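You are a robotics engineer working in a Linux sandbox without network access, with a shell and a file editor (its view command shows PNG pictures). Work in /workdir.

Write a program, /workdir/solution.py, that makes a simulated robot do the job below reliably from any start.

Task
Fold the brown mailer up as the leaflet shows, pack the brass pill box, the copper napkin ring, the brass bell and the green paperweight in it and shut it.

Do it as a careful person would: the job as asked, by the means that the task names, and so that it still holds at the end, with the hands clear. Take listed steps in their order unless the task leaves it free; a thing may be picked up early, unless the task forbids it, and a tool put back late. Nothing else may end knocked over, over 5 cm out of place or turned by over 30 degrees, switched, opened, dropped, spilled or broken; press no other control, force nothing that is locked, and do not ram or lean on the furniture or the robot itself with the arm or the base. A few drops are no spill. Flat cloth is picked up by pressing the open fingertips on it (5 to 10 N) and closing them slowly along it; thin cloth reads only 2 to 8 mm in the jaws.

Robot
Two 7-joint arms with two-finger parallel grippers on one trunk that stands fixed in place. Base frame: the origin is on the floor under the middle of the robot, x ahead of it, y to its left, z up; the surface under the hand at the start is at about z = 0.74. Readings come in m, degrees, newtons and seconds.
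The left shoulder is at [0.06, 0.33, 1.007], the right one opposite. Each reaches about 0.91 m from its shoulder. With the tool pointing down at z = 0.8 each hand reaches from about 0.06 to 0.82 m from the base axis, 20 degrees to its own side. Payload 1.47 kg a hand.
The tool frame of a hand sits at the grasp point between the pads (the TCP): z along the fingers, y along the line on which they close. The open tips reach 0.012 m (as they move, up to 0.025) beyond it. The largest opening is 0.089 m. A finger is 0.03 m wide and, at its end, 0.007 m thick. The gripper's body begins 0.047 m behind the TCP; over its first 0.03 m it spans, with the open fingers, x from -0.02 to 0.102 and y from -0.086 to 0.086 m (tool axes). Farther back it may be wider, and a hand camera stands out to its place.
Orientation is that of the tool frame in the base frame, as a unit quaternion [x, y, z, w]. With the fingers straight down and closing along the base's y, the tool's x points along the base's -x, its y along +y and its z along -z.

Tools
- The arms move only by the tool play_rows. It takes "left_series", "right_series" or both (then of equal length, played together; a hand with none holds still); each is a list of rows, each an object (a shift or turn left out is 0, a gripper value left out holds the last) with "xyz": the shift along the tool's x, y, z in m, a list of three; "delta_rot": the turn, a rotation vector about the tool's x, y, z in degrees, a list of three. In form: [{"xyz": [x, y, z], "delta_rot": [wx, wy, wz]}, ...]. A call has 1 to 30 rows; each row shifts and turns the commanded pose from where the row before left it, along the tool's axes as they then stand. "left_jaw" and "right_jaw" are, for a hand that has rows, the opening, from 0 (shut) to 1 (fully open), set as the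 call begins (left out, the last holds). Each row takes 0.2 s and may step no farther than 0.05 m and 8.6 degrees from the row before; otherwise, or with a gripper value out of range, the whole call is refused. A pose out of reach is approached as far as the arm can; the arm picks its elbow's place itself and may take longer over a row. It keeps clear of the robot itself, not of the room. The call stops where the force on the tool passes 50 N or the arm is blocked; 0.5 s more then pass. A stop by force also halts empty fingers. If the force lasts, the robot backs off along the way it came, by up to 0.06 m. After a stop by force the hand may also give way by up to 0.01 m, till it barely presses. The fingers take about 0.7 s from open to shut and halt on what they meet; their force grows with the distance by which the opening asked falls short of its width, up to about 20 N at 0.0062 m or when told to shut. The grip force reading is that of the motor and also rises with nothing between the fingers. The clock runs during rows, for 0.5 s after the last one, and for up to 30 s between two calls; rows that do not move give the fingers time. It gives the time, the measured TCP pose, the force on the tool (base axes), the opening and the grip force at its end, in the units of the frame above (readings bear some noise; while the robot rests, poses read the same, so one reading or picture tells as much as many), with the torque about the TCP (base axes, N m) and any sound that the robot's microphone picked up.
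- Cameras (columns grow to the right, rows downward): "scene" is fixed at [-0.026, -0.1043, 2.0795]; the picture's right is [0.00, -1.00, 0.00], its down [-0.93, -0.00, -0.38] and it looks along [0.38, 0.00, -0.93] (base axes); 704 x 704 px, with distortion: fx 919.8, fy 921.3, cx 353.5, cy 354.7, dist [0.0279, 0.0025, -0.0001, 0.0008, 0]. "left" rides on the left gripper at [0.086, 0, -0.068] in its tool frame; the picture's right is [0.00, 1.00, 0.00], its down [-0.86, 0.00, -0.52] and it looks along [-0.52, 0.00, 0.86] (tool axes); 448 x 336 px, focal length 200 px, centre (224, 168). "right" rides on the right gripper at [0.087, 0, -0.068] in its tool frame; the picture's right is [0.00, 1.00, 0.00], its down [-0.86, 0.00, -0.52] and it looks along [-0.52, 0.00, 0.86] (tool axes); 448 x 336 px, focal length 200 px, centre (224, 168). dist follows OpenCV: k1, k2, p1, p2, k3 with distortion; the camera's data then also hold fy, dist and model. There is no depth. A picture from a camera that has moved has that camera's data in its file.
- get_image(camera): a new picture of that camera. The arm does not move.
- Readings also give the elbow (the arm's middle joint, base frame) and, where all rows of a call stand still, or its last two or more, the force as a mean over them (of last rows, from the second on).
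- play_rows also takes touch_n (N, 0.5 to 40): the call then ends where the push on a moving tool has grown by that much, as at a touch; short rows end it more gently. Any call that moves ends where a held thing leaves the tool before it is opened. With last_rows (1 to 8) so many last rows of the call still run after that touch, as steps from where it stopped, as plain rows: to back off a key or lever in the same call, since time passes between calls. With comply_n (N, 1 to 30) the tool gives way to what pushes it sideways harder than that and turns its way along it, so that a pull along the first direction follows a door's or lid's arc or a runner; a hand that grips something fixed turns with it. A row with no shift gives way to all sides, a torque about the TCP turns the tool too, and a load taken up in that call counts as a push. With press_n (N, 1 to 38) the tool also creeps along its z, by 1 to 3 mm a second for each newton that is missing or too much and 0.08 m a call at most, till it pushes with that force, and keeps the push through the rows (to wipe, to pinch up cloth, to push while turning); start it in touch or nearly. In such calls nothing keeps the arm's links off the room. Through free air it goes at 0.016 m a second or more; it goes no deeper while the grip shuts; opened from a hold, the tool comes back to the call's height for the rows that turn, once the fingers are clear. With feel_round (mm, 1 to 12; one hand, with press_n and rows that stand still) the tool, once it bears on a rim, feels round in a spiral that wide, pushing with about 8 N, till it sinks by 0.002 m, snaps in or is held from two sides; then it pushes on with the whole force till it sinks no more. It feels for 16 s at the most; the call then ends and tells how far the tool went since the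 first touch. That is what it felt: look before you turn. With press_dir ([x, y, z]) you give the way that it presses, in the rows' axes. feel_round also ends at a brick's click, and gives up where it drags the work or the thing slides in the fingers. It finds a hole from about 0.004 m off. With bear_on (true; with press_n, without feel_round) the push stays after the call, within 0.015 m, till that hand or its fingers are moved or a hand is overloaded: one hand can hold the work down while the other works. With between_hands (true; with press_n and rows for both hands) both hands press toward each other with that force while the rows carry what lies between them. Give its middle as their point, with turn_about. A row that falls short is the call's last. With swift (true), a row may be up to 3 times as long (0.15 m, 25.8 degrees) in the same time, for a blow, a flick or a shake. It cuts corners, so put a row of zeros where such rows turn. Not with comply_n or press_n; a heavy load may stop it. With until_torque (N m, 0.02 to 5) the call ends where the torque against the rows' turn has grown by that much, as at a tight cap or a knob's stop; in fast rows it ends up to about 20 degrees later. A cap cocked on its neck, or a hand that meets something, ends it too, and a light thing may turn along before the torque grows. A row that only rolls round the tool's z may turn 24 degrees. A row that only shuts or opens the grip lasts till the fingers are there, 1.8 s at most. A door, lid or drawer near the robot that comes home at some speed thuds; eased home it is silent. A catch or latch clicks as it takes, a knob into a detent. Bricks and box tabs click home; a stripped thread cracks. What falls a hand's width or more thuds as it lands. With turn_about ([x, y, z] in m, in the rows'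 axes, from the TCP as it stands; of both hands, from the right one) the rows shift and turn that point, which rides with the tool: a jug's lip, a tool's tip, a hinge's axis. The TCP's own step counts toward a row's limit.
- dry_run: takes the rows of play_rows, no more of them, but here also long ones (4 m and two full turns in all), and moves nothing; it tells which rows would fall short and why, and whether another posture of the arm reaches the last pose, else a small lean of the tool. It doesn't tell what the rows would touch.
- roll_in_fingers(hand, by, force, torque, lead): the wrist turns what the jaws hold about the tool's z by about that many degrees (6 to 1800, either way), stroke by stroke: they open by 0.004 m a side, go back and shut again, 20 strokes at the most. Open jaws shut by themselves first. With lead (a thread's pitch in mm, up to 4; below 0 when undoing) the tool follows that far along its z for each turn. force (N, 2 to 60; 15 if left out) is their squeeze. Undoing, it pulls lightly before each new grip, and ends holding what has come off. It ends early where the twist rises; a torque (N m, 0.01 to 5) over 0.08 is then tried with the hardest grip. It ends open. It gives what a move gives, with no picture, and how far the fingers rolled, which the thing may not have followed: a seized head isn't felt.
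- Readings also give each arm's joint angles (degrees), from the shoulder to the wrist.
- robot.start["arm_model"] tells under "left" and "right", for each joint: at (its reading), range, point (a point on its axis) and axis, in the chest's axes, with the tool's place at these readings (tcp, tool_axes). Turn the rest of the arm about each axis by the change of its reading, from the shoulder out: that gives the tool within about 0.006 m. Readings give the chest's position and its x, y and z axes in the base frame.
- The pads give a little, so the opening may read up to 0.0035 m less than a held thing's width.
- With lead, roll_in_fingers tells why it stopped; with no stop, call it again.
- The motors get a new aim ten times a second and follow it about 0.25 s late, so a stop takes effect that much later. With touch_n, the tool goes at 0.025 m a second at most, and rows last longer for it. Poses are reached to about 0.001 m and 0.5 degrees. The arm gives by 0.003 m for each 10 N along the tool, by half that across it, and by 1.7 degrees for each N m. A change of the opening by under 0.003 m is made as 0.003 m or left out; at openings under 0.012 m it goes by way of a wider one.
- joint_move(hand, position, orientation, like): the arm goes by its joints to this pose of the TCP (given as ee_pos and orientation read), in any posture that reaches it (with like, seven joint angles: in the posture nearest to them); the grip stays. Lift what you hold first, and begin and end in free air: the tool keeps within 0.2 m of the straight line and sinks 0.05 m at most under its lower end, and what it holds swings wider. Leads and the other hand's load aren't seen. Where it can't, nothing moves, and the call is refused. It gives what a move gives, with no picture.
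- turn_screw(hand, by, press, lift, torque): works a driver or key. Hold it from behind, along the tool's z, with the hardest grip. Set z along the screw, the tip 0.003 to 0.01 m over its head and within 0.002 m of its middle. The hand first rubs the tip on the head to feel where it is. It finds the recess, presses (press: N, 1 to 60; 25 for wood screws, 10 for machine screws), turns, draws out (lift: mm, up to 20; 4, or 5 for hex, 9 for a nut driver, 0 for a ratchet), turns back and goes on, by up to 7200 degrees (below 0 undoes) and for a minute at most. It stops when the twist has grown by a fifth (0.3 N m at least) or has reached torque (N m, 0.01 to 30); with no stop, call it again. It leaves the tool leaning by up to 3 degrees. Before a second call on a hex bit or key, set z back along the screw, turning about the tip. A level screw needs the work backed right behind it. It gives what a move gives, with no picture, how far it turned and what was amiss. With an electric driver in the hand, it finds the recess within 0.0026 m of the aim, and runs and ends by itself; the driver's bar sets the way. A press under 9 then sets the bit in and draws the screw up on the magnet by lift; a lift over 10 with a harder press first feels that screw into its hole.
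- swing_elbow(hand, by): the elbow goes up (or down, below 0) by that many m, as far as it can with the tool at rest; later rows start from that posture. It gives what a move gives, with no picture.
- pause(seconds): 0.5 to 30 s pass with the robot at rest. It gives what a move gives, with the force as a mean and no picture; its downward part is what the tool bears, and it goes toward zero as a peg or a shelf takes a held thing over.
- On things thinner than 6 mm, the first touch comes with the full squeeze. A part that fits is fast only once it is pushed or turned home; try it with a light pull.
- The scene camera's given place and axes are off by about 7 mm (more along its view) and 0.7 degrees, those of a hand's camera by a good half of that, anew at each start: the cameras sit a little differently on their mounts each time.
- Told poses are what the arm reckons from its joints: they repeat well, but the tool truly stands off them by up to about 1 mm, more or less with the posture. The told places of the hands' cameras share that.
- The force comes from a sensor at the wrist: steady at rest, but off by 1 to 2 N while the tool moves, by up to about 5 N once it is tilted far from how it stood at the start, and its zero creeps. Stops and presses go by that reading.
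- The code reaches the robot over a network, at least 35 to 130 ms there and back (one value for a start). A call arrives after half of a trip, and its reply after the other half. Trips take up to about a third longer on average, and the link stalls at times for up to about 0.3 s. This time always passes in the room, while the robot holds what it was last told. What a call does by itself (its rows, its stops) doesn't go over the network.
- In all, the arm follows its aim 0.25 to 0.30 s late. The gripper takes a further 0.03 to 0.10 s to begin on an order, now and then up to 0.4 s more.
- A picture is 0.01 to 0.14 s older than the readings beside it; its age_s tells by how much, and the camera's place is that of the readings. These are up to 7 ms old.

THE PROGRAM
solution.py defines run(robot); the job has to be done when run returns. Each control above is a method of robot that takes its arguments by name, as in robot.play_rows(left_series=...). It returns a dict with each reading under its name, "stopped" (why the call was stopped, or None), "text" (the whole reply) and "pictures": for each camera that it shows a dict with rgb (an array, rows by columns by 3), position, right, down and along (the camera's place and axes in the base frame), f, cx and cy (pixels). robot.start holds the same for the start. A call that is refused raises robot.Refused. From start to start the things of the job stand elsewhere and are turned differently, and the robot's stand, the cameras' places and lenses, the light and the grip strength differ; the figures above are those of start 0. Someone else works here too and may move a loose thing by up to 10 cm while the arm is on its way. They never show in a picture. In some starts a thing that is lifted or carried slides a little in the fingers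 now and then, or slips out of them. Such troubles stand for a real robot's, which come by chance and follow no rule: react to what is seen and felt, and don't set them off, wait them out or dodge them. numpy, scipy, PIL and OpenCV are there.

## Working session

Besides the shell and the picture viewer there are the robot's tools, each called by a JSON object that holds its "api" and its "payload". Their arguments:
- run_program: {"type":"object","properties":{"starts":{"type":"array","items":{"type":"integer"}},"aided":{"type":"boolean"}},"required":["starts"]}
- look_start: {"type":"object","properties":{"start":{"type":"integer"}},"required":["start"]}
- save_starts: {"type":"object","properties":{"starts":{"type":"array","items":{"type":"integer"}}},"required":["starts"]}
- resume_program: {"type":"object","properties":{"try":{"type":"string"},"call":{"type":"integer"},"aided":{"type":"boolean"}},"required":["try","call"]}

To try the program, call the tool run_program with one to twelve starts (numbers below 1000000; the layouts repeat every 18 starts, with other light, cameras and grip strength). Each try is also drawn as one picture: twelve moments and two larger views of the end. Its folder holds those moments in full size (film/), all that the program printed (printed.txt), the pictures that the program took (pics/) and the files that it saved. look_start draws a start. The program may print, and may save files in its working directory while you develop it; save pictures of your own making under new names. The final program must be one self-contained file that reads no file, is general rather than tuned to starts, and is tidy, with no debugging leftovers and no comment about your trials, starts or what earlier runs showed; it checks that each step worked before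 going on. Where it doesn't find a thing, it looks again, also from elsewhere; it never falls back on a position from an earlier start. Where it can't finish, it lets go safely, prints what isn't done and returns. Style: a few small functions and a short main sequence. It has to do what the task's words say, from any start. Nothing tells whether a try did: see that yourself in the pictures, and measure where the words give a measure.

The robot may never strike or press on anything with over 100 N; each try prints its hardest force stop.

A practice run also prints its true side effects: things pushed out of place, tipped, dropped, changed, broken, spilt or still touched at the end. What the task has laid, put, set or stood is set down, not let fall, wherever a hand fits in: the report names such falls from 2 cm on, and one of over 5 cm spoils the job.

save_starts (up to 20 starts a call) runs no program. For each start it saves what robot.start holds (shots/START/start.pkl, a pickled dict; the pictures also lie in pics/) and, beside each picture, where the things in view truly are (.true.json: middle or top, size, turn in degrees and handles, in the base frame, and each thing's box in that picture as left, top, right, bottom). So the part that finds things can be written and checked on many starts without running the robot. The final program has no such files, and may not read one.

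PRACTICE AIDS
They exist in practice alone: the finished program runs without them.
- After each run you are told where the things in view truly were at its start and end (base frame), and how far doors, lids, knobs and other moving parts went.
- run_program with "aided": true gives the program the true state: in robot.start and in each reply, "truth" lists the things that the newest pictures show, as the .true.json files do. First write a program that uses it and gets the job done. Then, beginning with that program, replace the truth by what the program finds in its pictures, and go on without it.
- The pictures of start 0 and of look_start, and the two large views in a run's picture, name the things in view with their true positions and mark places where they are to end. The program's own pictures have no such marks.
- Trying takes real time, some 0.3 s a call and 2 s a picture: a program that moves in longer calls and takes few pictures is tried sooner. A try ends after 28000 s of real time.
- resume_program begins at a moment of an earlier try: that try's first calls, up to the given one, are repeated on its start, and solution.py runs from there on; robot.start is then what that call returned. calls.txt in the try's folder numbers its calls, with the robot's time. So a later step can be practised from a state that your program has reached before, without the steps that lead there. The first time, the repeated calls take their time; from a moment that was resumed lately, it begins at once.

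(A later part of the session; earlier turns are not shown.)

```bash
cd /workdir; cat src/b_vision.py
```

```text
# ---------------------------------------------------------------------------------------- vision

def both_halves(*points):
    return [*points, *[(-u, v) for u, v in points[::-1]]]


def blank_panels():
    """For each panel: its parent, the way it points from its crease, the crease's place, its outline."""
    panels = {"floor": (None, BACK, 0, both_halves((93.2, -59), (93.2, 59))),
              "front": ("floor", FRONT, 59, both_halves((90, -59), (90, -116.5))),
              "back": ("floor", BACK, 59, both_halves((90, 59), (90, 117))),
              "lid": ("back", BACK, 117, both_halves((81.5, 117), (81.5, 231.6))),
              "tuck": ("lid", BACK, 231.6, both_halves((77, 231.6), (77, 266), (71, 277), (59, 282.7)))}
    flaps = {"front ear": ("front", 90, [(90, -61), (144.7, -62), (144.7, -99.5), (119.5, -113), (90, -114.5)]),
             "back ear": ("back", 90, [(90, 61), (144.7, 62), (144.7, 99.5), (119.5, 113), (90, 114.5)]),
             "wing": ("lid", 81.5, [(81.5, 118), (98, 124.5), (113, 139), (130.6, 167), (130.6, 208), (81.5, 225)]),
             "wall": ("floor", 93.2, [(93.2, -60.5), (151.2, -60.5), (151.2, 60.5), (93.2, 60.5)]),
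             "top": ("{} wall", 151.2, [(151.2, -56), (158.2, -56), (158.2, 56), (151.2, 56)]),
             "inner": ("{} top", 158.2, [(158.2, -56), (214.7, -53.3), (214.7, 53.3), (158.2, 56)])}
    for side, sign in (("left", -1), ("right", 1)):
        for name, (parent, crease, outline) in flaps.items():
            panels[f"{side} {name}"] = (parent.format(side), sign * OUT, crease, np.multiply(outline, (sign, 1)))
    return panels


PANELS = blank_panels()
CARD = 3
SLABS = [np.c_[np.tile(np.resize(panel[3], (8, 2)), (2, 1)), np.repeat((0, CARD), 8)] for panel in PANELS.values()]


class Mailer:
    """Where the mailer stands and how far each of its creases is folded."""

    def __init__(self, x, y, z, yaw, *folds):
        self.origin, self.yaw = np.array([x, y, z], float), yaw
        self.folds = dict(zip(PANELS, folds or np.zeros(len(PANELS))))

    def numbers(self):
        return np.r_[self.origin, self.yaw, list(self.folds.values())]

    def folded(self, folds):
        return Mailer(*self.origin, self.yaw, *{**self.folds, **folds}.values())

    def frame(self):
        return self.origin, turn(self.yaw * UP)

    def slabs(self):
        """The corners of all panels in the base frame."""
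        poses = {None: Pose(*self.frame())}
        for name, (parent, way, crease, _) in PANELS.items():
            (p, R), hinge = poses[parent], crease * way + CARD / 2 * UP
            folded = R @ turn(self.folds[name] * np.array([way[1], -way[0], 0]))
            poses[name] = Pose(p + (R - folded) @ hinge, folded)
        return np.array([poses[name].p + slab @ poses[name].R.T for name, slab in zip(PANELS, SLABS)])


class View:
    """A hand camera's picture, sorted into warm card and cool table, and the border between them."""

    def __init__(self, hand, picture):
        self.hand, self.place = hand, np.array(picture["position"]) * 1000
        self.axes = np.column_stack([picture[axis] for axis in ("right", "down", "along")])
        self.focus, self.centre = picture["f"], (picture["cx"] - 0.5, picture["cy"] - 0.5)
        red, green, blue = cv2.split(cv2.GaussianBlur(np.float32(picture["rgb"]), (0, 0), 0.7))
        warmth, self.yellow = ((colour - blue) / (colour + blue + 20) for colour in (red, green))
        self.card = ndimage.binary_opening(warmth > 0.07, np.ones((4, 4)))
        usual = np.median(np.r_[(blue - red)[warmth < -0.1], 40])
        self.table = ndimage.binary_opening((warmth < -0.05) & (blue - red > 0.27 * usual), np.ones((3, 3)))
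        self.border = self.find_border(red - blue)

    def find_border(self, shade):
        level = shade - (ndimage.maximum_filter(shade, 5) + ndimage.minimum_filter(shade, 5)) / 2
        slope = np.dstack(np.gradient(shade))
        on = ndimage.maximum_filter(self.card, 5) & ndimage.maximum_filter(self.table, 5)
        on &= abs(level) < norm(slope) / 2
        return (np.argwhere(on) - slope[on] * (level[on] / norm(slope[on]) ** 2)[:, None])[:, ::-1]

    def project(self, points):
        shift, tilt, zoom = np.split(self.hand.mount, (3, 6))
        seen = ((points - self.place) @ self.axes - shift) @ turn(tilt)
        return seen[..., :2] / np.maximum(seen[..., 2:], 10) * (1 + zoom) * self.focus + self.centre

    def read(self, layer, points):
        """The values of a layer of the picture at these points; 0 for those out of view."""
        column, row = np.moveaxis(np.rint(self.project(points)).astype(int) + 1, -1, 0)
        return np.pad(layer, 1)[row.clip(0, layer.shape[0] + 1), column.clip(0, layer.shape[1] + 1)]

    def outside(self, slabs, pixels):
        """How far each pixel lies outside the outline of the slabs."""
        corners = self.project(slabs)
        edges = np.diff(corners[:, :9], axis=1)
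        axes = np.hstack([edges[:, :2], edges[..., ::-1] * (1, -1)])
        axes /= norm(axes)[..., None]
        spans, along = axes @ corners.swapaxes(1, 2), axes @ pixels.T
        low, high = spans.min(2, keepdims=True), spans.max(2, keepdims=True)
        return np.maximum(along - high, low - along).max(1).min(0)


def search(mailer, views, shift, spin):
    """The place, within this shift and spin, at which the mailer covers most card and least table."""
    slabs = mailer.slabs() - mailer.origin
    points = np.unique((0.8 * slabs[:, :8] + 0.2 * slabs.mean(1, keepdims=True)).reshape(-1, 3), axis=0)
    shifts = np.mgrid[-shift:shift + 1:10, -shift:shift + 1:10, :1].reshape(3, -1).T + mailer.origin
    spins = np.arange(-spin, spin + 1, 6)
    scores = [sum(view.read(1 * view.card - view.table, shifts[:, None] + points @ turn(by * UP).T).sum(1)
                  for view in views) for by in spins]
    best_spin, best_shift = np.unravel_index(np.argmax(scores), np.shape(scores))
    return Mailer(*shifts[best_shift], mailer.yaw + spins[best_spin], *mailer.folds.values())


def fit(mailer, views, hands=()):
    """Match the mailer's outline to the borders seen; the mounts of these hands' cameras are found too."""
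    guess = np.r_[mailer.numbers(), np.zeros(7 * len(hands))]
    scale = np.r_[30, 30, 0, 10, [8 * (fold != 0) for fold in mailer.folds.values()], [3, 3, 3, 0.3, 0.3, 0.3, 0.006] * len(hands)]
    steps = np.diag(scale)[scale > 0]

    def unpack(x):
        numbers, *mounts = np.split(guess + x @ steps, 4 + len(PANELS) + 7 * np.arange(len(hands)))
        for hand, mount in zip(hands, mounts):
            hand.mount = mount
        return Mailer(*numbers)

    def gaps(x):
        slabs = unpack(x).slabs()
        return np.concatenate([view.outside(slabs, view.border[::3]) for view in views])

    x, free = np.zeros(len(steps)), np.eye(len(steps))
    for reach in (10, 10, 8, 6, 5, 4, 3, 2, 2, 1, 1, 1):
        gap = gaps(x)
        slopes = np.array([gaps(x + nudge) - gap for nudge in free / 100]) * 100
        weighted = slopes / (1 + (gap / reach) ** 2) ** 2 / reach
        x -= np.linalg.solve(weighted @ slopes.T + free, weighted @ gap + x)
    return unpack(x)


def support(mailer, views, reach=1.2):
    """How many pixels of border lie on the mailer's outline."""
    return sum(np.sum(abs(view.outside(mailer.slabs(), view.border)) < reach) for view in views)


GRID = np.moveaxis(np.mgrid[150:1000:2, -650:650:2, :1], 0, -1)[:, :, 0]


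def opened(mask, width):
    """The mask on the grid without the parts that are narrower than the width."""
    disc = cv2.getStructuringElement(cv2.MORPH_ELLIPSE, (width // 2 | 1,) * 2)
    return cv2.morphologyEx(np.uint8(mask), cv2.MORPH_OPEN, disc)


def bare(view, mailer, height=0):
    """The places of the grid at which nothing but the table or the mailer is seen."""
    layer = np.uint8(view.table)
    for corners in view.project(mailer.slabs()):
        cv2.fillConvexPoly(layer, cv2.convexHull(np.int32(corners.round())), 1)
    return opened(1 - view.read(layer, GRID + (mailer.origin[2] + height) * UP), 6) == 0


def wares_in(view, mailer):
    """Where round things of a ware's size stand on the table."""
    gaps = ndimage.label(bare(view, mailer, 11))[0]
    solid = (gaps == 0) | (np.bincount(gaps.ravel())[gaps] < 300)
    _, blobs, sizes, _ = cv2.connectedComponentsWithStats(opened(solid, 26))
    return [GRID[blobs == blob].mean(0) + mailer.origin[2] * UP
            for blob, size in enumerate(sizes) if size[4] > 220 and max(size[2:4]) < 40]
```

```bash
cd /workdir; cat src/c_cell.py src/d_fold.py src/z_main.py
```

```text
class Cell(Arms):
    """The robot with what it knows of the table, the mailer and the wares."""

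    def __init__(self, robot):
        super().__init__(robot)
        self.mailer = Mailer(500, 0, 740, -90)
        self.wares, self.packed = [], 0
        self.table = self.bench = None

    def look_from(self, x, y, z, roll):
        """A view from each hand, at mirrored places."""
        self.both(lambda hand: [hand.aim], jaw=WIDEST)
        for hand in self.hands:
            hand.jump(hand.over(np.array([x, -y * hand.side, self.mailer.origin[2] + z]), roll))
        return [hand.look() for hand in self.hands]

    def look_around(self):
        stations = (420, 210, 270, -135), (460, 260, 280, -70), (480, 200, 270, 15), (450, 230, 260, 105)
        return [view for station in stations for view in self.look_from(*station)]

    def locate(self, *guesses):
        """Stand back and find the mailer anew, from the guess that fits best."""
        views = self.look_from(self.mailer.origin[0] - 60, 190, 210, 110)
        fits = [fit(search(guess, views, 40, 18), views) for guess in guesses or [self.mailer]]
        self.mailer = max(fits, key=lambda mailer: support(mailer, views))

    def list_wares(self, views):
        sightings = [(norm(ware - view.place), ware) for view in views for ware in wares_in(view, self.mailer)]
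        self.wares = []
        for _, ware in sorted(sightings, key=lambda sighting: sighting[0]):
            if all(norm(ware - known) > 35 for known in self.wares):
                self.wares.append(ware)


# ----------------------------------------------------------------------------------- making room

def survey(cell):
    """Find the blank, the wares, the free table and a place on it to work at."""
    views = cell.look_around()
    cell.mailer = fit(search(cell.mailer, views[-2:], 200, 180), views, cell.hands)
    cell.list_wares(views)
    cell.table = opened(~np.any([bare(view, cell.mailer) for view in views], axis=0), 80) == 0
    depth = GRID[cell.table[:, abs(GRID[0, :, 1]) < 200].all(1), 0, 0]
    cell.bench = np.array([max(min(450, depth.max() - 300), depth.min() + 95), 0, cell.mailer.origin[2]])
    if len(cell.wares) != 4:
        raise Trouble(f"{len(cell.wares)} wares are in sight")


def pick(hand, place):
    """Lift the ware that stands at about this place; returns the height at which it is gripped."""
    mailer = hand.cell.mailer
    for _ in range(4):
        above = hand.over(place + 150 * UP, -135)
        hand.move(*hand.swing(Pose(above.p - 70 * above.R[:, 0], above.R)), jaw=WIDEST)
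        seen = min(wares_in(hand.look(), mailer), key=lambda ware: norm(ware - place), default=place + 999)
        if norm(seen - place) > 130:
            break
        place, moved = seen, norm(seen - place) > 15
        if moved:
            continue
        grip = hand.over(place + 8 * UP, -135, 13, 42)
        hand.move(raised(grip, 100), raised(grip, 40), jaw=76)
        if not any(norm(ware - place) < 12 for ware in wares_in(hand.look(), mailer)):
            continue
        if hand.move(grip, touch=6):
            hand.move(raised(grip, 50))
            continue
        for height, squeeze, widths in ((8, 35.5, (39, 48)), (26, 0, (7, 15))):
            hand.move(raised(grip, height - 8))
            hand.jaw(squeeze)
            if widths[0] < hand.opening() < widths[1]:
                hand.shift(40 * UP)
                return height
        hand.move(raised(grip, 60), jaw=76, step=15)
    raise Trouble("a ware could not be picked up")


def put(hand, pose):
    """Set the held ware down and let go of it."""
    width = hand.opening()
    hand.move(raised(pose, 25))
    hand.move(raised(pose, -3), touch=3)
    hand.jaw(width + 7)
    hand.move(raised(pose, 50))


def clear_space(cell):
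    """Set aside the wares that stand where the blank or the hands will pass."""
    def in_the_way(places):
        return np.minimum(norm(places - cell.bench), norm(places - cell.mailer.origin)) < 335

    places = GRID + cell.bench[2] * UP
    safe = (ndimage.distance_transform_edt(cell.table) > 30) & ~in_the_way(places) & (abs(places[..., 1]) > 350)
    for index, ware in enumerate(cell.wares):
        if in_the_way(ware) or abs(ware[1]) < 280:
            hand = cell.left if ware[1] > 0 else cell.right
            reach = norm((places - hand.shoulder)[..., :2])
            spots = places[safe & (reach > 300) & (norm(places[:, :, None] - np.delete(cell.wares, index, 0)).min(2) > 100)]
            spot = spots[norm(spots - ware).argmin()]
            hand.jump(hand.over(spot + 200 * UP, -135))
            down = hand.over(spot + pick(hand, ware) * UP, -135, 13, 42)
            hand.move(*hand.swing(raised(down, 40)))
            put(hand, down)
            hand.move(raised(down, 150))
            cell.wares[index] = spot


def square_up(cell):
    """Slide the blank to the working place with a fingertip of each hand, its lid away from the robot."""
    for _ in range(12):
        origin, axes = cell.mailer.frame()
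        middle = origin + 15 * axes[:, 1]
        shift, spin = cell.bench + (15, 0, 0) - middle, wrap(-90 - cell.mailer.yaw)
        if norm(shift) < 15 and abs(spin) < 4:
            return
        spin = np.clip(spin, -45, 45) * (norm(shift) < 100)

        def tip(hand, part, height):
            outward = np.array([0, -hand.side, 0])
            R = tool_axes(UP, outward)
            place = middle + 1.15 * part * shift + turn(1.4 * (part - 0.5) * spin * UP) @ outward * 106
            return Pose(place + height * UP - tip_length(0) * R[:, 2], R)

        cell.both(lambda hand: [tip(hand, 0, height) for height in (60, 20, 8, 4, 0.5)], jaw=0)
        cell.both(lambda hand: [tip(hand, part, 0.5) for part in np.linspace(0.1, 1, 10)], step=12)
        cell.both(lambda hand: [tip(hand, 1, height) for height in (6, 100)])
        cell.locate(Mailer(*(origin + shift), cell.mailer.yaw + spin))
    raise Trouble("the blank does not slide to the working place")


# --------------------------------------------------------------------------------------- folding

def pin(hand, u, v, force, axis=lean(20), camera=OUT):
    """Hold the card down on the table with the shut fingertips."""
    hand.move(*[hand.at(u, v, w, axis, camera) for w in (90, 40, 16, 10, 4)], jaw=0)
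    hand.bear(0.8 * force, force, force, force)


def unpin(hand):
    hand.move(raised(hand.measured(), 3), raised(hand.measured(), 90))


def on_wing(hand, lid, depth=31):
    """The grip on the bent wing, with the lid and the back wall raised together by an angle."""
    along, wing = np.array([0, cos(lid), sin(lid)]), max(0, 48 - 0.5 * lid)
    way = cos(wing) * OUT + sin(wing) * np.cross(OUT, along)
    return hand.at(*((82, 59, 1.5) + 129 * along + depth * way), way + along / 5, -along, CARD)


def on_front(hand, fold, depth=30, tilt=0, camera=OUT):
    """The grip on the front wall at a fold angle, with the floor tilted up about its back crease."""
    v = 59 - 118 * cos(tilt) - depth * cos(fold + tilt)
    w = 1.5 + 118 * sin(tilt) + depth * sin(fold + tilt)
    return hand.at(35, v, w, (0.35 * (camera is OUT), -cos(fold + tilt), sin(fold + tilt)), camera, CARD)


def grab_front(hand):
    hand.jump(on_front(hand, 87, 130))
    hand.move(on_front(hand, 87, 80), on_front(hand, 87), jaw=64, step=15)
    hand.pinch("front wall")


def drop_front(hand):
    hand.move(on_front(hand, 87))
    hand.jaw(64)
    hand.move(on_front(hand, 87, 130))


def pry_wing(cell):
    """Bend the left wing up by its edge, to have something to lift the lid by."""
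    def edge(reach, angle=0, height=0):
        return cell.left.at(82 + reach * cos(angle), 188, reach * sin(angle) + height, lean(4), BACK, 70, OUT)

    cell.left.jump(edge(56, height=100))
    pin(cell.right, 40, 186, 28)
    cell.left.move(edge(56, height=25), edge(56, height=8), edge(55, height=-1.5), edge(48.5, height=-1.5), jaw=70)
    cell.left.move(edge(42.5, height=-1.5), step=4)
    cell.left.move(*[edge(np.interp(angle, (0, 16, 34, 60), (42.5, 41.5, 42.5, 46.5)), angle) for angle in range(6, 67, 4)])
    cell.left.move(edge(57, 66), edge(68, height=70), step=20)
    unpin(cell.right)


def raise_walls(cell):
    """Crease the back wall by swinging the lid over, then the front wall, which that tips off the table."""
    left, right = cell.hands
    on_wall = partial(on_front, right, camera=IN)
    left.jump(on_wing(left, 0, 130))
    left.move(on_wing(left, 0, 70), on_wing(left, 0, 36), jaw=44)
    left.move(on_wing(left, 0), jaw=0)
    left.pinch("wing")
    right.jump(right.at(80, -45, 120, lean(55, -20)))
    pin(right, 79, -48, 28, lean(55, -20))
    left.move(*[on_wing(left, lid) for lid in range(8, 137, 8)])
    cell.peek()
    left.move(*[on_wing(left, lid) for lid in range(128, 63, -8)])
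    unpin(right)
    right.jump(on_wall(0, 130, 54))
    left.move(*[on_wing(left, lid) for lid in range(58, 0, -8)])
    cell.peek()
    right.move(on_wall(0, 30, 54), jaw=WIDEST, step=15)
    right.pinch("front wall")
    left.jaw(24)
    left.move(on_wing(left, 0, 130))
    right.move(*[on_wall(88 - 1.6 * tilt, 30, tilt) for tilt in range(50, -1, -5)])
    right.move(*[on_wall(fold) for fold in (*range(96, 137, 8), *range(128, 79, -8))])
    cell.mailer = Mailer(max(cell.bench[0], 500), 0, cell.bench[2], -90).folded(cell.mailer.folds)
    right.move(on_wall(80), step=15)
    right.jaw(40)
    right.move(on_wall(80, 130))


def fold_ears(hand):
    """Sweep the two ears of the hand's side in over the floor."""
    finger = partial(hand.at, axis=lean(42), camera=FRONT)
    hand.jump(finger(190, -105, 110))
    pin(hand.cell.other(hand), 20, 0, 20, lean(15))
    sweep = (128, 105, 10), (125, 55, 14), (112, 30, 26), (95, 25, 30), (70, 27, 30), (58, 30, 30), (55, 40, 26)
    for end in (-1, 1):
        hand.move(finger(165, 105 * end, 40), jaw=0)
        hand.move(*[finger(u, v * end, w) for u, v, w in sweep], step=15)
        hand.move(finger(100, 10 * end, 35), finger(165, 0, 40), step=20)
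    hand.move(finger(190, -40, 120))
    unpin(hand.cell.other(hand))


def raise_side(hand):
    """Tip the mailer back to get a finger under the side flap, then crease the side wall."""
    holder = hand.cell.other(hand)

    def pad(u, w, out=33):
        return hand.at(u, 0, w, lean(out), FRONT, 44, OUT)

    def arc(*stations):
        return [pad(93 + reach * cos(angle), reach * sin(angle), out) for angle, reach, out in stations]

    hand.jump(pad(250, 100))
    grab_front(holder)
    holder.move(*[raised(on_front(holder, 87), height) for height in (10, 20, 28)])
    hand.cell.peek()
    hand.move(pad(245, 40), pad(235, 7), pad(203, 7), jaw=44, step=20)
    hand.cell.move({holder: [raised(on_front(holder, 87), -3.5)], hand: [pad(200, 10)]}, step=8)
    hand.move(*arc((15, 102, 33), (30, 95, 33), (50, 88, 30), (70, 80, 20), (90, 78, 8)), step=12)
    hand.cell.peek()
    hand.move(*arc((70, 85, 20), (50, 95, 30), (35, 110, 35), (30, 135, 35)), pad(225, 110))
    drop_front(holder)


def clamp_ears(hand):
    """Draw the front and back walls upright by squeezing their ears together."""
    hand.move(hand.at(97, 0, 110, lean(5, -2), OUT, 88), hand.at(97, 0, 80, lean(5, -2), OUT, 88), jaw=88)
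    for opening, w in (88, 62), (76, 58), (64, 55), (52, 51), (42, 48), (32, 44), (24, 40), (24, 35):
        part = (88 - opening) / 64
        hand.move(hand.at(97 - 25 * part ** 2, 3 * part, w, lean(5, -2 - 7 * part), OUT, opening), jaw=opening, step=6)


def lock_side(hand):
    """Stand the side wall up, roll its inner wall over the ears and press the tabs home."""
    holder = hand.cell.other(hand)
    other_locked = hand.cell.mailer.folds[holder.name + " wall"] > 45

    def inner_pad(u, w, out=20):
        return hand.at(u, 0, w, lean(out), FRONT, 40, IN)

    hand.jump(inner_pad(225, 110, 25))
    if other_locked:
        grab_front(holder)
        holder.shift(-3.5 * UP)
    else:
        clamp_ears(holder)
    hand.cell.peek()
    hand.move(inner_pad(215, 40, 25), jaw=40)
    hand.move(*[inner_pad(99 + 100 * cos(angle), 100 * sin(angle)) for angle in range(30, 91, 10)], step=15)
    hand.move(*[inner_pad(*station) for station in ((85, 96, 15), (70, 85, 10), (62, 68, 5), (60, 55, 0), (58, 40, 0))], step=8)
    hand.cell.peek()
    for v, w, opening, back in (10, 26, 36, -15), (25, 19, 28, -30), (25, 18, 18, -30):
        hand.move(hand.at(96, v, w, lean(0, back), FRONT, opening, OUT), jaw=opening, step=6)
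    astride = hand.at(90, 25, 17, lean(0, -30), FRONT, 10)
    hand.move(*[astride] * 3, jaw=7)
    hand.bear(10, 20, 30, 36, 40, 41)
    hand.move(astride)
    hand.jaw(24)
    hand.move(hand.at(90, 10, 50, lean(0, -15), FRONT), hand.at(90, 0, 85, UP, FRONT), hand.at(150, -50, 120, UP, FRONT))
    if other_locked:
        drop_front(holder)
    else:
        holder.jaw(40)
        holder.move(holder.at(90, -5, 90), holder.at(150, -40, 120))


# --------------------------------------------------------------------------------- main sequence

def on_side(side, **folds):
    return {f"{side} {name.replace('_', ' ')}": angle for name, angle in folds.items()}


def plan(cell):
    """The steps, each with the angles at which the creases rest once it has worked."""
    left, right = cell.hands
    locked = dict(wall=90, top=90, inner=90, front_ear=90, back_ear=90)
    return [("find the things", survey, cell, None),
            ("make room", clear_space, cell, {}),
            ("square the blank up", square_up, cell, None),
            ("bend a wing up", pry_wing, cell, on_side("left", wing=30)),
            ("raise the front and back walls", raise_walls, cell, {"front": 65, "back": 60}),
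            ("fold the left ears in", fold_ears, left, on_side("left", front_ear=81, back_ear=81)),
            ("fold the right ears in", fold_ears, right, on_side("right", front_ear=81, back_ear=81)),
            ("raise the right wall", raise_side, right, on_side("right", wall=45)),
            ("lock the right wall", lock_side, right, {"front": 88, "back": 88, **on_side("right", **locked)}),
            ("raise the left wall", raise_side, left, on_side("left", wall=45)),
            ("lock the left wall", lock_side, left, on_side("left", **locked))]
```

```bash
cd /workdir; cat dev/steps.py
```

```text
def pry(g,A,B,hinge,d,r,dig=7,to=55,brace=0):
    """hinge point (u,v); d outward unit dir; r panel length"""
    hinge=np.array(hinge,float); d=np.array(d,float)
    P=lambda e,w: B.P(*(hinge+d*e),w)
    k=lambda a: np.interp(a,(0,16,34,60),(0,-1,0,4))
    for rate in (4,4,2,1,.5):
        B.path([P(r+7,25),P(r+7,8),P(r+6,-.5),P(r,-.5)])
        e=r-dig; p,R=g.cmd[A.n]; out=g.M@(np.array([*d,0])*B.m)
        g.go({B.n:P(e,-.5),A.n:(p+out*brace/1000,R)},step=.004); B.show('edge')
        B.path([P((e+k(a))*cd(a),(e+k(a))*sd(a)) for a in [*np.arange(6,34,rate),*np.arange(34,to+1,5)]],tag='lift')
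        ok=np.linalg.norm(B.F())>3.5
        g.go({B.n:P((r+8)*cd(to),(r+8)*sd(to)),A.n:(p,R)},step=.008)
        B.path([P(r+12,30),P(r+12,8)])
        g.look(B.n)
        if ok: return
def front_wall(g,A,B):
    A.set(out=28,back=14,cam='out').mv(40,20,90)
    B.set(cam='out',op=40,pad=(0,-1),back=-7,out=0).jm(27,-125,80); B.jaw(40)
    A.hold(-5,5,32)
    pry(g,A,B,(27,-59),(0,-1),57,dig=10,to=60,brace=4)
    g.look(B.n)
    A.release(); A.hold(10,25,25)
    B.set(cam='out',back=-10,out=15); B.path([B.P(35,-130,45)]*2,jaw=0)
    B.path([B.P(35,-135,5)]+[B.P(35,-59-57*cd(a)-5,max(5,57*sd(a)-9)) for a in (14,22,30,40,50)]+[B.P(35,-59-44*cd(a)-6*sd(a),1.5+44*sd(a)-6*cd(a)) for a in(90,105,120)],step=12,tag='120')
    for a in (130,140):
        B.mv(35,-59-44*cd(a)-6*sd(a),1.5+44*sd(a)-6*cd(a),tag=a); g.look(B.n)
    B.path([B.P(35,-65,48),B.P(35,-100,50),B.P(35,-105,90)],step=20)
    g.look(B.n)
    A.release()
def ears(g,A,B):
    A.set(out=15,cam='out'); A.mv(50,0,90); A.hold(20,0,20)
    B.set(cam='front',out=42).jm(170,-100,90)
    for k in (-1,1):
        B.path([B.P(165,k*105,40),B.P(128,k*105,10)])
        for p in ((125,55,14),(112,30,26),(95,25,30),(70,27,30),(58,30,30)):
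            B.mv(p[0],k*p[1],p[2],step=15)
        B.mv(55,k*40,26,step=15,tag='ear'); g.look(A.n)
        B.path([B.P(100,k*10,35),B.P(165,0,40)],step=20)
        g.look(A.n,B.n)
    A.release(90)
def wing_pose(B,th,al,be,s=129,e=22,op=3):
    t=np.array([0,cd(th),sd(th)]); n=np.array([0,-sd(th),cd(th)]); d=np.array([cd(al),0,0])+sd(al)*n
    return B.P(*(np.array([82,59,1.5])+s*t+e*d),ax=cd(be)*d+sd(be)*t,cam=t,op=op,pad=None,at=(0,0))
def wing(g,A,B):
    A.set(out=20,cam='out').jm(40,120,90); A.jaw(0)
    B.set(cam='back',op=70,pad=(1,0),out=4).jm(140,188,100); B.jaw(70)
    A.hold(40,186,28)
    pry(g,A,B,(82,188),(1,0),48.5,dig=6,to=65)
    A.release(60)
    g.look(B.n)
    B.path([B.P(150,188,70),wing_pose(B,0,48,0,e=70,op=44)],jaw=44)
    B.path([wing_pose(B,0,48,0,e=30,op=44)],tag='in')
    B.path([wing_pose(B,0,48,0,e=26,op=3)]*4,jaw=0,tag='pinch')
    g.look(B.n)
def raise_lid(g,A,B):
    A.set(out=25,back=-35,cam=35); A.mv(50,-20,80); A.hold(30,-45,26)
    for th0 in (0,30,60,90):
        B.path([wing_pose(B,th,max(0,48-th*.6),th*.25,e=26) for th in (th0+10,th0+20,th0+30)],tag=th0+30); A.show()
    B.path([wing_pose(B,136,0,30,e=26)],tag=136);g.look(A.n)
    B.path([wing_pose(B,th,max(0,48-th*.4),th*.25,e=26) for th in range(120,59,-10)],tag='back')
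    B.jaw(20); B.path([wing_pose(B,60,24,15,e=80)])
    g.look(B.n,A.n,'scene')
    A.release(80)
def side_up(g,A,B):
    A.set(out=15,cam='out'); A.mv(40,0,90)
    B.set(cam='front',op=40,pad=(1,0),out=7).jm(225,0,70); B.jaw(40)
    A.hold(20,0,30)
    pry(g,A,B,(155,0),(1,0),58.5,dig=8,to=55,brace=2)
    B.set(cam='front',out=30); B.path([B.P(235,0,30)]*2,jaw=0)
    B.path([B.P(230,0,5)]+[B.P(93+r*cd(a),0,r*sd(a)) for a,r in ((2,122),(10,112),(20,105))],step=12,tag=20); g.look(A.n)
    for a,r in ((40,98),(60,95),(80,95),(100,95)):
        B.mv(93+r*cd(a),0,r*sd(a),step=12,tag=a); g.look(A.n)
def ear_clamp(g,A):
    A.set(cam='out',op=88,out=5,back=-2)
    A.path([A.P(40,0,100,op=0),A.P(97,0,100,op=0)]); A.path([A.P(97,0,80)]*2,jaw=88)
    A.mv(97,0,62,step=6)
    for op,w in ((76,58),(64,55),(52,51),(42,48),(32,44),(24,40)):
        t=(88-op)/64
        A.path([A.P(97-25*t*t,3*t,w,op=op,back=-2-7*t)],jaw=op)
    A.shift(0,0,-5,tag='clamp'); g.look('left','right')
def side_arc(B,a): return B.P(93+76*cd(a),0,1.5+76*sd(a),out=np.interp(a,(10,100),(30,5)))
def side_up2(g,A,B):
    B.set(cam='front',op=44,pad=(1,0),out=10); B.path([B.P(235,0,30)]*2,jaw=44)
    B.path([B.P(222,0,25),B.P(220,0,5)]+[B.P(157+54*cd(a)-2,0,max(5,56*sd(a)-9)) for a in (14,22,30,40,52)]+[B.P(168,0,8,out=30)],step=8,tag='wedge'); g.look(A.n)
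    B.path([side_arc(B,a) for a in range(10,125,10)],tag='raised'); g.look(A.n)
    B.path([side_arc(B,a) for a in range(110,49,-15)]); g.look(A.n)
def side_roll(g,A,B):
    B.path([side_arc(B,a) for a in range(60,91,10)],tag='again'); g.angles([A.n,B.n])
    for u,w,op,out in ((96,66,44,0),(96,56,44,0),(96,45,42,0),(96,30,38,0),(96,12,34,0),(96,10,24,0),(96,10,16,0),(94,10,6,0)):
        B.path([B.P(u,0,w,op=op,out=out)],step=6,jaw=op,tag=(w,op)); g.angles([A.n,B.n])
        if np.linalg.norm(B.F())>20: break
    B.jaw(30); g.look(A.n,B.n,'scene')
def side_roll2(g,A,B,cams=None):
    cams=cams or [A.n,B.n]
    B.set(cam='front',op=40,pad=(-1,0),out=20)
    B.path([B.P(200,0,120),B.P(190,0,50)],jaw=40)
    B.path([B.P(99+100*cd(a),0,100*sd(a)) for a in range(40,91,10)],step=15,tag='up'); g.angles(cams)
    for u,w,out in ((85,98,15),(70,85,10),(66,64,0),(82,60,0),(82,56,0),(82,53,0),(62,50,0),(57,40,0)):
        B.path([B.P(u,0,w,out=out)],step=8,tag=(u,w)); g.angles(cams)
        if np.linalg.norm(B.F())>20: return
    B.set(cam='front',pad=(1,0))
    for u,w,op in ((96,25,36),(95,10,32),(95,8,24),(95,8,16),(95,8,12),(95,8,6)):
        B.path([B.P(u,0,w,op=op)],step=6,jaw=op,tag=(w,op)); g.angles(cams)
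        if np.linalg.norm(B.F())>20: break
    B.jaw(30); g.look(A.n,B.n,'scene')
def wall_pose(A,a,r,op,lift=0): return A.P(35,-59-r*cd(a)+lift*lift/236,1.5+r*sd(a)+lift,back=a-90,op=op)
def side_up3(g,A,B):
    A.set(cam='out',out=15)
    B.set(cam='front',out=40); B.path([B.P(250,-20,40)],jaw=0)
    A.path([wall_pose(A,70,80,50)],jaw=50); A.path([wall_pose(A,70,26,50)],step=15)
    A.path([wall_pose(A,70,24,3)]*4,jaw=0,tag='pinch'); g.angles([A.n,B.n])
    A.path([wall_pose(A,75,24,3,h) for h in(8,16,24)],tag='lifted'); g.angles([A.n,B.n])
    B.path([B.P(235,-20,7),B.P(201,-20,7)],step=15,tag='under')
    A.path([wall_pose(A,75,24,3,h) for h in(16,8,0,-4)],tag='down'); g.angles([A.n,B.n])
    for a,r in ((15,108),(30,106),(50,102),(70,98),(90,95)):
        B.mv(93+r*cd(a),-20+a/4.5,r*sd(a),step=12,tag=a,out=np.interp(a,(50,90),(40,20))); g.angles([A.n,B.n])
    B.path([B.P(93+105*cd(a),0,105*sd(a),out=30) for a in(70,50,30,20)]); g.angles([A.n,B.n])
    A.path([wall_pose(A,75,26,3)]); A.path([wall_pose(A,75,26,40)]*2,jaw=40); A.path([wall_pose(A,75,85,40)])
    g.look(A.n,B.n)
def side_roll3(g,A,B,cams=None):
    cams=cams or [A.n,B.n]
    B.set(cam='front',op=40,pad=(-1,0),out=20)
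    B.path([B.P(200,0,40,out=25)]*2,jaw=40)
    B.path([B.P(99+100*cd(a),0,100*sd(a)) for a in range(30,91,10)],step=15,tag='up'); g.angles(cams)
    for u,w,out in ((85,96,15),(70,85,10),(62,68,5),(60,55,0),(58,40,0)):
        B.path([B.P(u,0,w,out=out)],step=8,tag=(u,w)); g.angles(cams)
        if np.linalg.norm(B.F())>20: return
    B.set(cam='front',pad=(1,0))
    for u,w,op in ((96,25,36),(96,12,32),(96,10,24),(96,10,16),(95,10,6)):
        B.path([B.P(u,0,w,op=op)],step=6,jaw=op,tag=(w,op)); g.angles(cams)
        if np.linalg.norm(B.F())>20: break
    B.jaw(30); g.look(A.n,B.n,'scene')
def fine(g,side='right'):
    for c in('left','right'): g.pic(c)
    a=[g.truth[f'brown mailer {side} '+n]['now'] for n in('outer wall','wall top','inner wall')]; s=np.cumsum(a)
    print('    ',a,[round(g.last['clock']-g.truth[f'brown mailer {side} '+n]['clock']) for n in('outer wall','wall top','inner wall')],'tab u %.2f w %.2f'%(93.2+cd(s)@[58,7,59],1.5+sd(s)@[58,7,59]),'T',(g.M.T@g.last[side+'_torque']).round(2),g.last[side+'_grip_force'])
def grab_front(g,A,a=88):
    A.set(cam='out',out=20)
    A.path([wall_pose(A,a,85,40)],jaw=40); A.path([wall_pose(A,a,30,40)],step=15)
    A.path([wall_pose(A,a,30,3)]*4,jaw=0,tag='pinch')
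def drop_front(g,A,a=88):
    A.set(cam='out',out=20)
    A.path([wall_pose(A,a,30,40)]*2,jaw=40); A.path([wall_pose(A,a,85,40)])
def side2(g,A,B):
    cams=[A.n,B.n]
    B.set(cam='front',op=44,pad=(1,0),out=33).jm(250,0,60); B.jaw(44)
    A.path([A.P(35,-60,31.5+h,back=-2,op=3) for h in(10,20,28)],tag='lifted'); g.angles(cams)
    B.path([B.P(235,0,7),B.P(203,0,7)],step=15,tag='under')
    g.go({A.n:A.P(35,-60,28,back=-2,op=3),B.n:B.P(200,0,10)},step=.008); B.show('down'); g.angles(cams)
    for a,r,o in ((15,102,33),(30,95,33),(50,88,30),(70,80,20),(90,78,8)):
        B.mv(93+r*cd(a),0,r*sd(a),step=12,tag=a,out=o); g.angles(cams)
    B.path([B.P(93+r*cd(a),0,r*sd(a),out=o) for a,r,o in ((70,85,20),(50,95,30),(35,110,35),(30,135,35))]); g.angles(cams)
def roll4(g,A,B):
    cams=[A.n,B.n]
    B.set(cam='front',op=40,pad=(-1,0),out=20)
    B.path([B.P(225,0,90,out=25),B.P(215,0,40,out=25)],jaw=40)
    B.path([B.P(99+100*cd(a),0,100*sd(a)) for a in range(30,91,10)],step=15,tag='up'); g.angles(cams)
    B.path([B.P(u,0,w,out=out) for u,w,out in ((85,96,15),(70,85,10),(62,68,5),(60,55,0),(58,40,0))],step=8,tag='over'); g.angles(cams)
    B.set(cam='front',pad=(1,0))
    for u,v,w,op,b in ((96,10,26,36,-15),(96,25,19,28,-30),(96,25,18,18,-30)):
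        B.path([B.P(u,v,w,op=op,back=b)],step=6,jaw=op,tag=(w,op)); fine(g,B.n)
    B.set(cam='front',back=-30,op=10)
    B.path([B.P(90,25,18)]*3,jaw=7,tag='sq'); fine(g,B.n)
    for want in (10,20,30,36,41,45):
        B.shift(*((B.F()-(0,0,want))*(.3,.3,.36)),tag=want)
        if 'click' in g.last['text']: break
    fine(g,B.n)
    B.path([B.P(90,25,16)]); B.path([B.P(90,25,16)]*2,jaw=24); B.path([B.P(90,10,50,back=-15),B.P(90,0,85,back=0)]); fine(g,B.n)
def pack(g,A,name,u,v,turn=.6,H=130):
    t=g.truth[name]; c=np.array(t['centre']); sh=np.array([.06,-.33*A.s])
    A.set(cam='front',back=-13,op=42)
    az=lambda p: np.arctan2(p[1]-sh[1],p[0]-sh[0])
    drop=A.P(u*A.s,v,9.5); Z=Rot.from_euler('z',az(c)-az(drop[0])-A.s*turn).as_matrix()
    foot=g.c+g.M@np.array([u,v,3])/1000
    grip=(np.array([c[0],c[1],.74])+Z@(drop[0]-foot),Z@drop[1])
    up=lambda p,h:(p[0]+UP*h/1000,p[1])
    swing(A,up(grip,H),jaw=70); g.pic(A.n)
    A.path([up(grip,40),grip],step=25); A.jaw(t['size'][0]*1000-8,4,tag='grip')
    A.path([up(grip,H)],tag='up'); A.path([up(grip,H)]*4,tag='weigh')
    swing(A,A.P(60,-35,H)); A.mv(60,-35,125); A.path([A.P(u*A.s,v-12,75)]); g.pic(A.n)
    A.path([A.P(u*A.s,v,45),up(drop,5),drop],step=15,tag='down')
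    A.jaw(t['size'][0]*1000+7)
    A.path([A.P(u*A.s,v,45),A.P(u*A.s,v-12,75),A.P(60,-35,125)])
def fork(h,al,e,op=3,be=33,w=130,v0=61):
    d=np.array([cd(al),-sd(al),0])
    return h.P(*(np.array([81.5,v0,w+(e-14)*np.tan(np.radians(be))])+e*d),ax=cd(be)*d+sd(be)*UP,cam=UP,op=op,pad=None,at=(0,0))
def crimp(h,al,op,r=38,be=30,w=140,v0=61,back=0):
    return h.P(81.5+r*cd(al)+2*sd(al)+back,v0-r*sd(al)+2*cd(al)+(6 if al<90 else 0),w,ax=(cd(be),0,sd(be)),cam=UP,op=op,pad=(0,-1),at=(15,0))
def wings(g):
    cams=['left','right','scene']
    for h in(g.L,g.R): swing(h,fork(h,0,85,40),jaw=40)
    both(g,[lambda h:fork(h,0,14)]); both(g,[lambda h:fork(h,0,14)]*4,jaw=0,tag='pinch')
    for a in(30,60,85):
        both(g,[lambda h,b=b:fork(h,b,14) for b in(a-20,a-10,a)],tag=a); g.angles(cams)
    both(g,[lambda h,b=b:fork(h,b,14) for b in(75,65,55,45)]); both(g,[lambda h:fork(h,45,14)]*2,jaw=30)
    both(g,[lambda h:fork(h,45,70),lambda h:crimp(h,35,50,back=35)]); g.angles(cams)
    both(g,[lambda h:crimp(h,35,50,back=35)],jaw=50)
    both(g,[lambda h,b=b:crimp(h,b,50) for b in range(35,116,10)],tag=115); g.angles(cams)
    for a in (130,145,160,175):
        op=38*sd(a)+4.5
        both(g,[lambda h:crimp(h,a,op)],jaw=op,tag=a); g.angles(cams)
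    for a in (150,125):
        op=38*sd(a)+4.5
        both(g,[lambda h:crimp(h,a,op)],jaw=op)
    both(g,[lambda h:crimp(h,100,op),lambda h:crimp(h,100,op,back=60)]); g.look(*cams)
def ridge(ph): return np.array([0,59-114.6*cd(ph),59.5+114.6*sd(ph)])
def tuck_pose(h,b,r=16,op=3,dz=0,ph=91):
    d=np.array([0,-cd(ph-b),sd(ph-b)])
    return h.P(*(ridge(ph)+r*d+UP*dz),ax=d,cam=(1,0,0),op=op,pad=None,at=(0,0))
def straddle(h,ph,b,lam,op,r=35,dz=0):
    d=np.array([0,-cd(ph-b),sd(ph-b)]); n=np.array([0,sd(ph-b),cd(ph-b)])
    return h.P(*(ridge(ph)+r*d+1.5*n+UP*dz+(0,np.clip(ph-b+10,0,20)*.3,0)),ax=(0,-sd(lam),cd(lam)),cam=(1,0,0),op=op,pad=(0,-1),at=(0,0))
def tuck(g,B):
    cams=['left','right','scene']
    swing(B,B.P(150,20,260,cam='out',ax=UP),jaw=40)
    B.path([tuck_pose(B,0,80),tuck_pose(B,0,16)]); B.jaw(0,4,tag='pinch')
    B.path([tuck_pose(B,0,dz=-3)],tag='pre')
    for a in(25,50,75):
        B.path([tuck_pose(B,b,dz=-3) for b in(a-16,a-8,a)],tag=a); g.angles(cams)
    B.path([tuck_pose(B,b) for b in(65,55,45,38)]); B.jaw(30); B.path([tuck_pose(B,38,70),straddle(B,91,30,0,50,dz=35)]); g.look(*cams)
def shut(g,B):
    cams=['left','right','scene']
    B.jaw(46)
    B.path([straddle(B,91,b,0,46) for b in range(30,111,10)],tag=110); g.angles(cams)
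    B.path([straddle(B,91,122,-10,34)],jaw=34,tag=122); g.angles(cams)
    for ph in(80,70,60,50,40,30,22):
        B.path([straddle(B,ph,120,np.interp(ph,(22,91),(43,-10)),34)],tag=ph); g.angles(cams)
def tuck_pose(h,b,far=0,op=3,be=25,ph=89):
    d=np.array([0,-cd(ph-b),sd(ph-b)]); ax=cd(be)*np.array([1,0,0])+sd(be)*d
    return h.P(*(ridge(ph)+24*d+(48,0,0)+far*ax),ax=ax,cam=-d,op=op,pad=None,at=(0,0))
def hold_wall(g,A,N=18):
    A.set(cam='out',out=25,op=60).jm(190,0,190); A.path([A.P(125,0,100),A.P(102,0,66)],jaw=60); A.mv(102,0,55,step=5,tag='wall')
    for want in(N*.8,N): A.shift(*((A.F()-(0,0,want))*(.3,.3,.45)),tag='held')
def tuck(g,B):
    cams=['left','right','scene']
    B.set(cam='out',out=50).jm(190,40,240)
    B.path([tuck_pose(B,0,70)],jaw=40); B.path([tuck_pose(B,0)]); B.jaw(0,4,tag='pinch')
    for a in(48,96):
        B.path([tuck_pose(B,b) for b in range(a-40,a+1,8)],tag=a); g.angles(cams)
    B.path([tuck_pose(B,b) for b in range(88,47,-8)]); B.jaw(20); B.path([tuck_pose(B,48,70)]); g.look(*cams)
def shut(g,B):
    cams=['left','right','scene']
    B.path([B.P(110,30,240,out=20),straddle(B,89,30,0,50,dz=35)],jaw=46)
    B.path([straddle(B,89,b,0,46) for b in range(30,111,10)],tag=110); g.angles(cams)
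    for ph,lam in((89,-5),(80,-5),(70,-5),(60,0),(50,5),(40,10),(30,15),(22,20)):
        op=(35*sd(118)+2.2)/sd(ph+lam)
        B.path([straddle(B,ph,118,lam,op)],jaw=op,tag=ph); g.angles(cams)

def shut(g,B):
    cams=['left','right','scene']
    B.path([B.P(110,30,240,out=20),straddle(B,89,45,0,50,dz=30,r=38)],jaw=50)
    for ph,b in((89,45),(83,55),(77,66),(75,80),(73,95),(70,110)):
        B.path([straddle(B,ph,b,0,50,r=38)],tag=b); g.angles(cams)
    for ph,lam in((60,0),(50,5),(40,10),(30,15),(22,20)):
        op=(35*sd(118)+2.2)/sd(ph+lam)
        B.path([straddle(B,ph,118,lam,op)],jaw=op,tag=ph); g.angles(cams)
```

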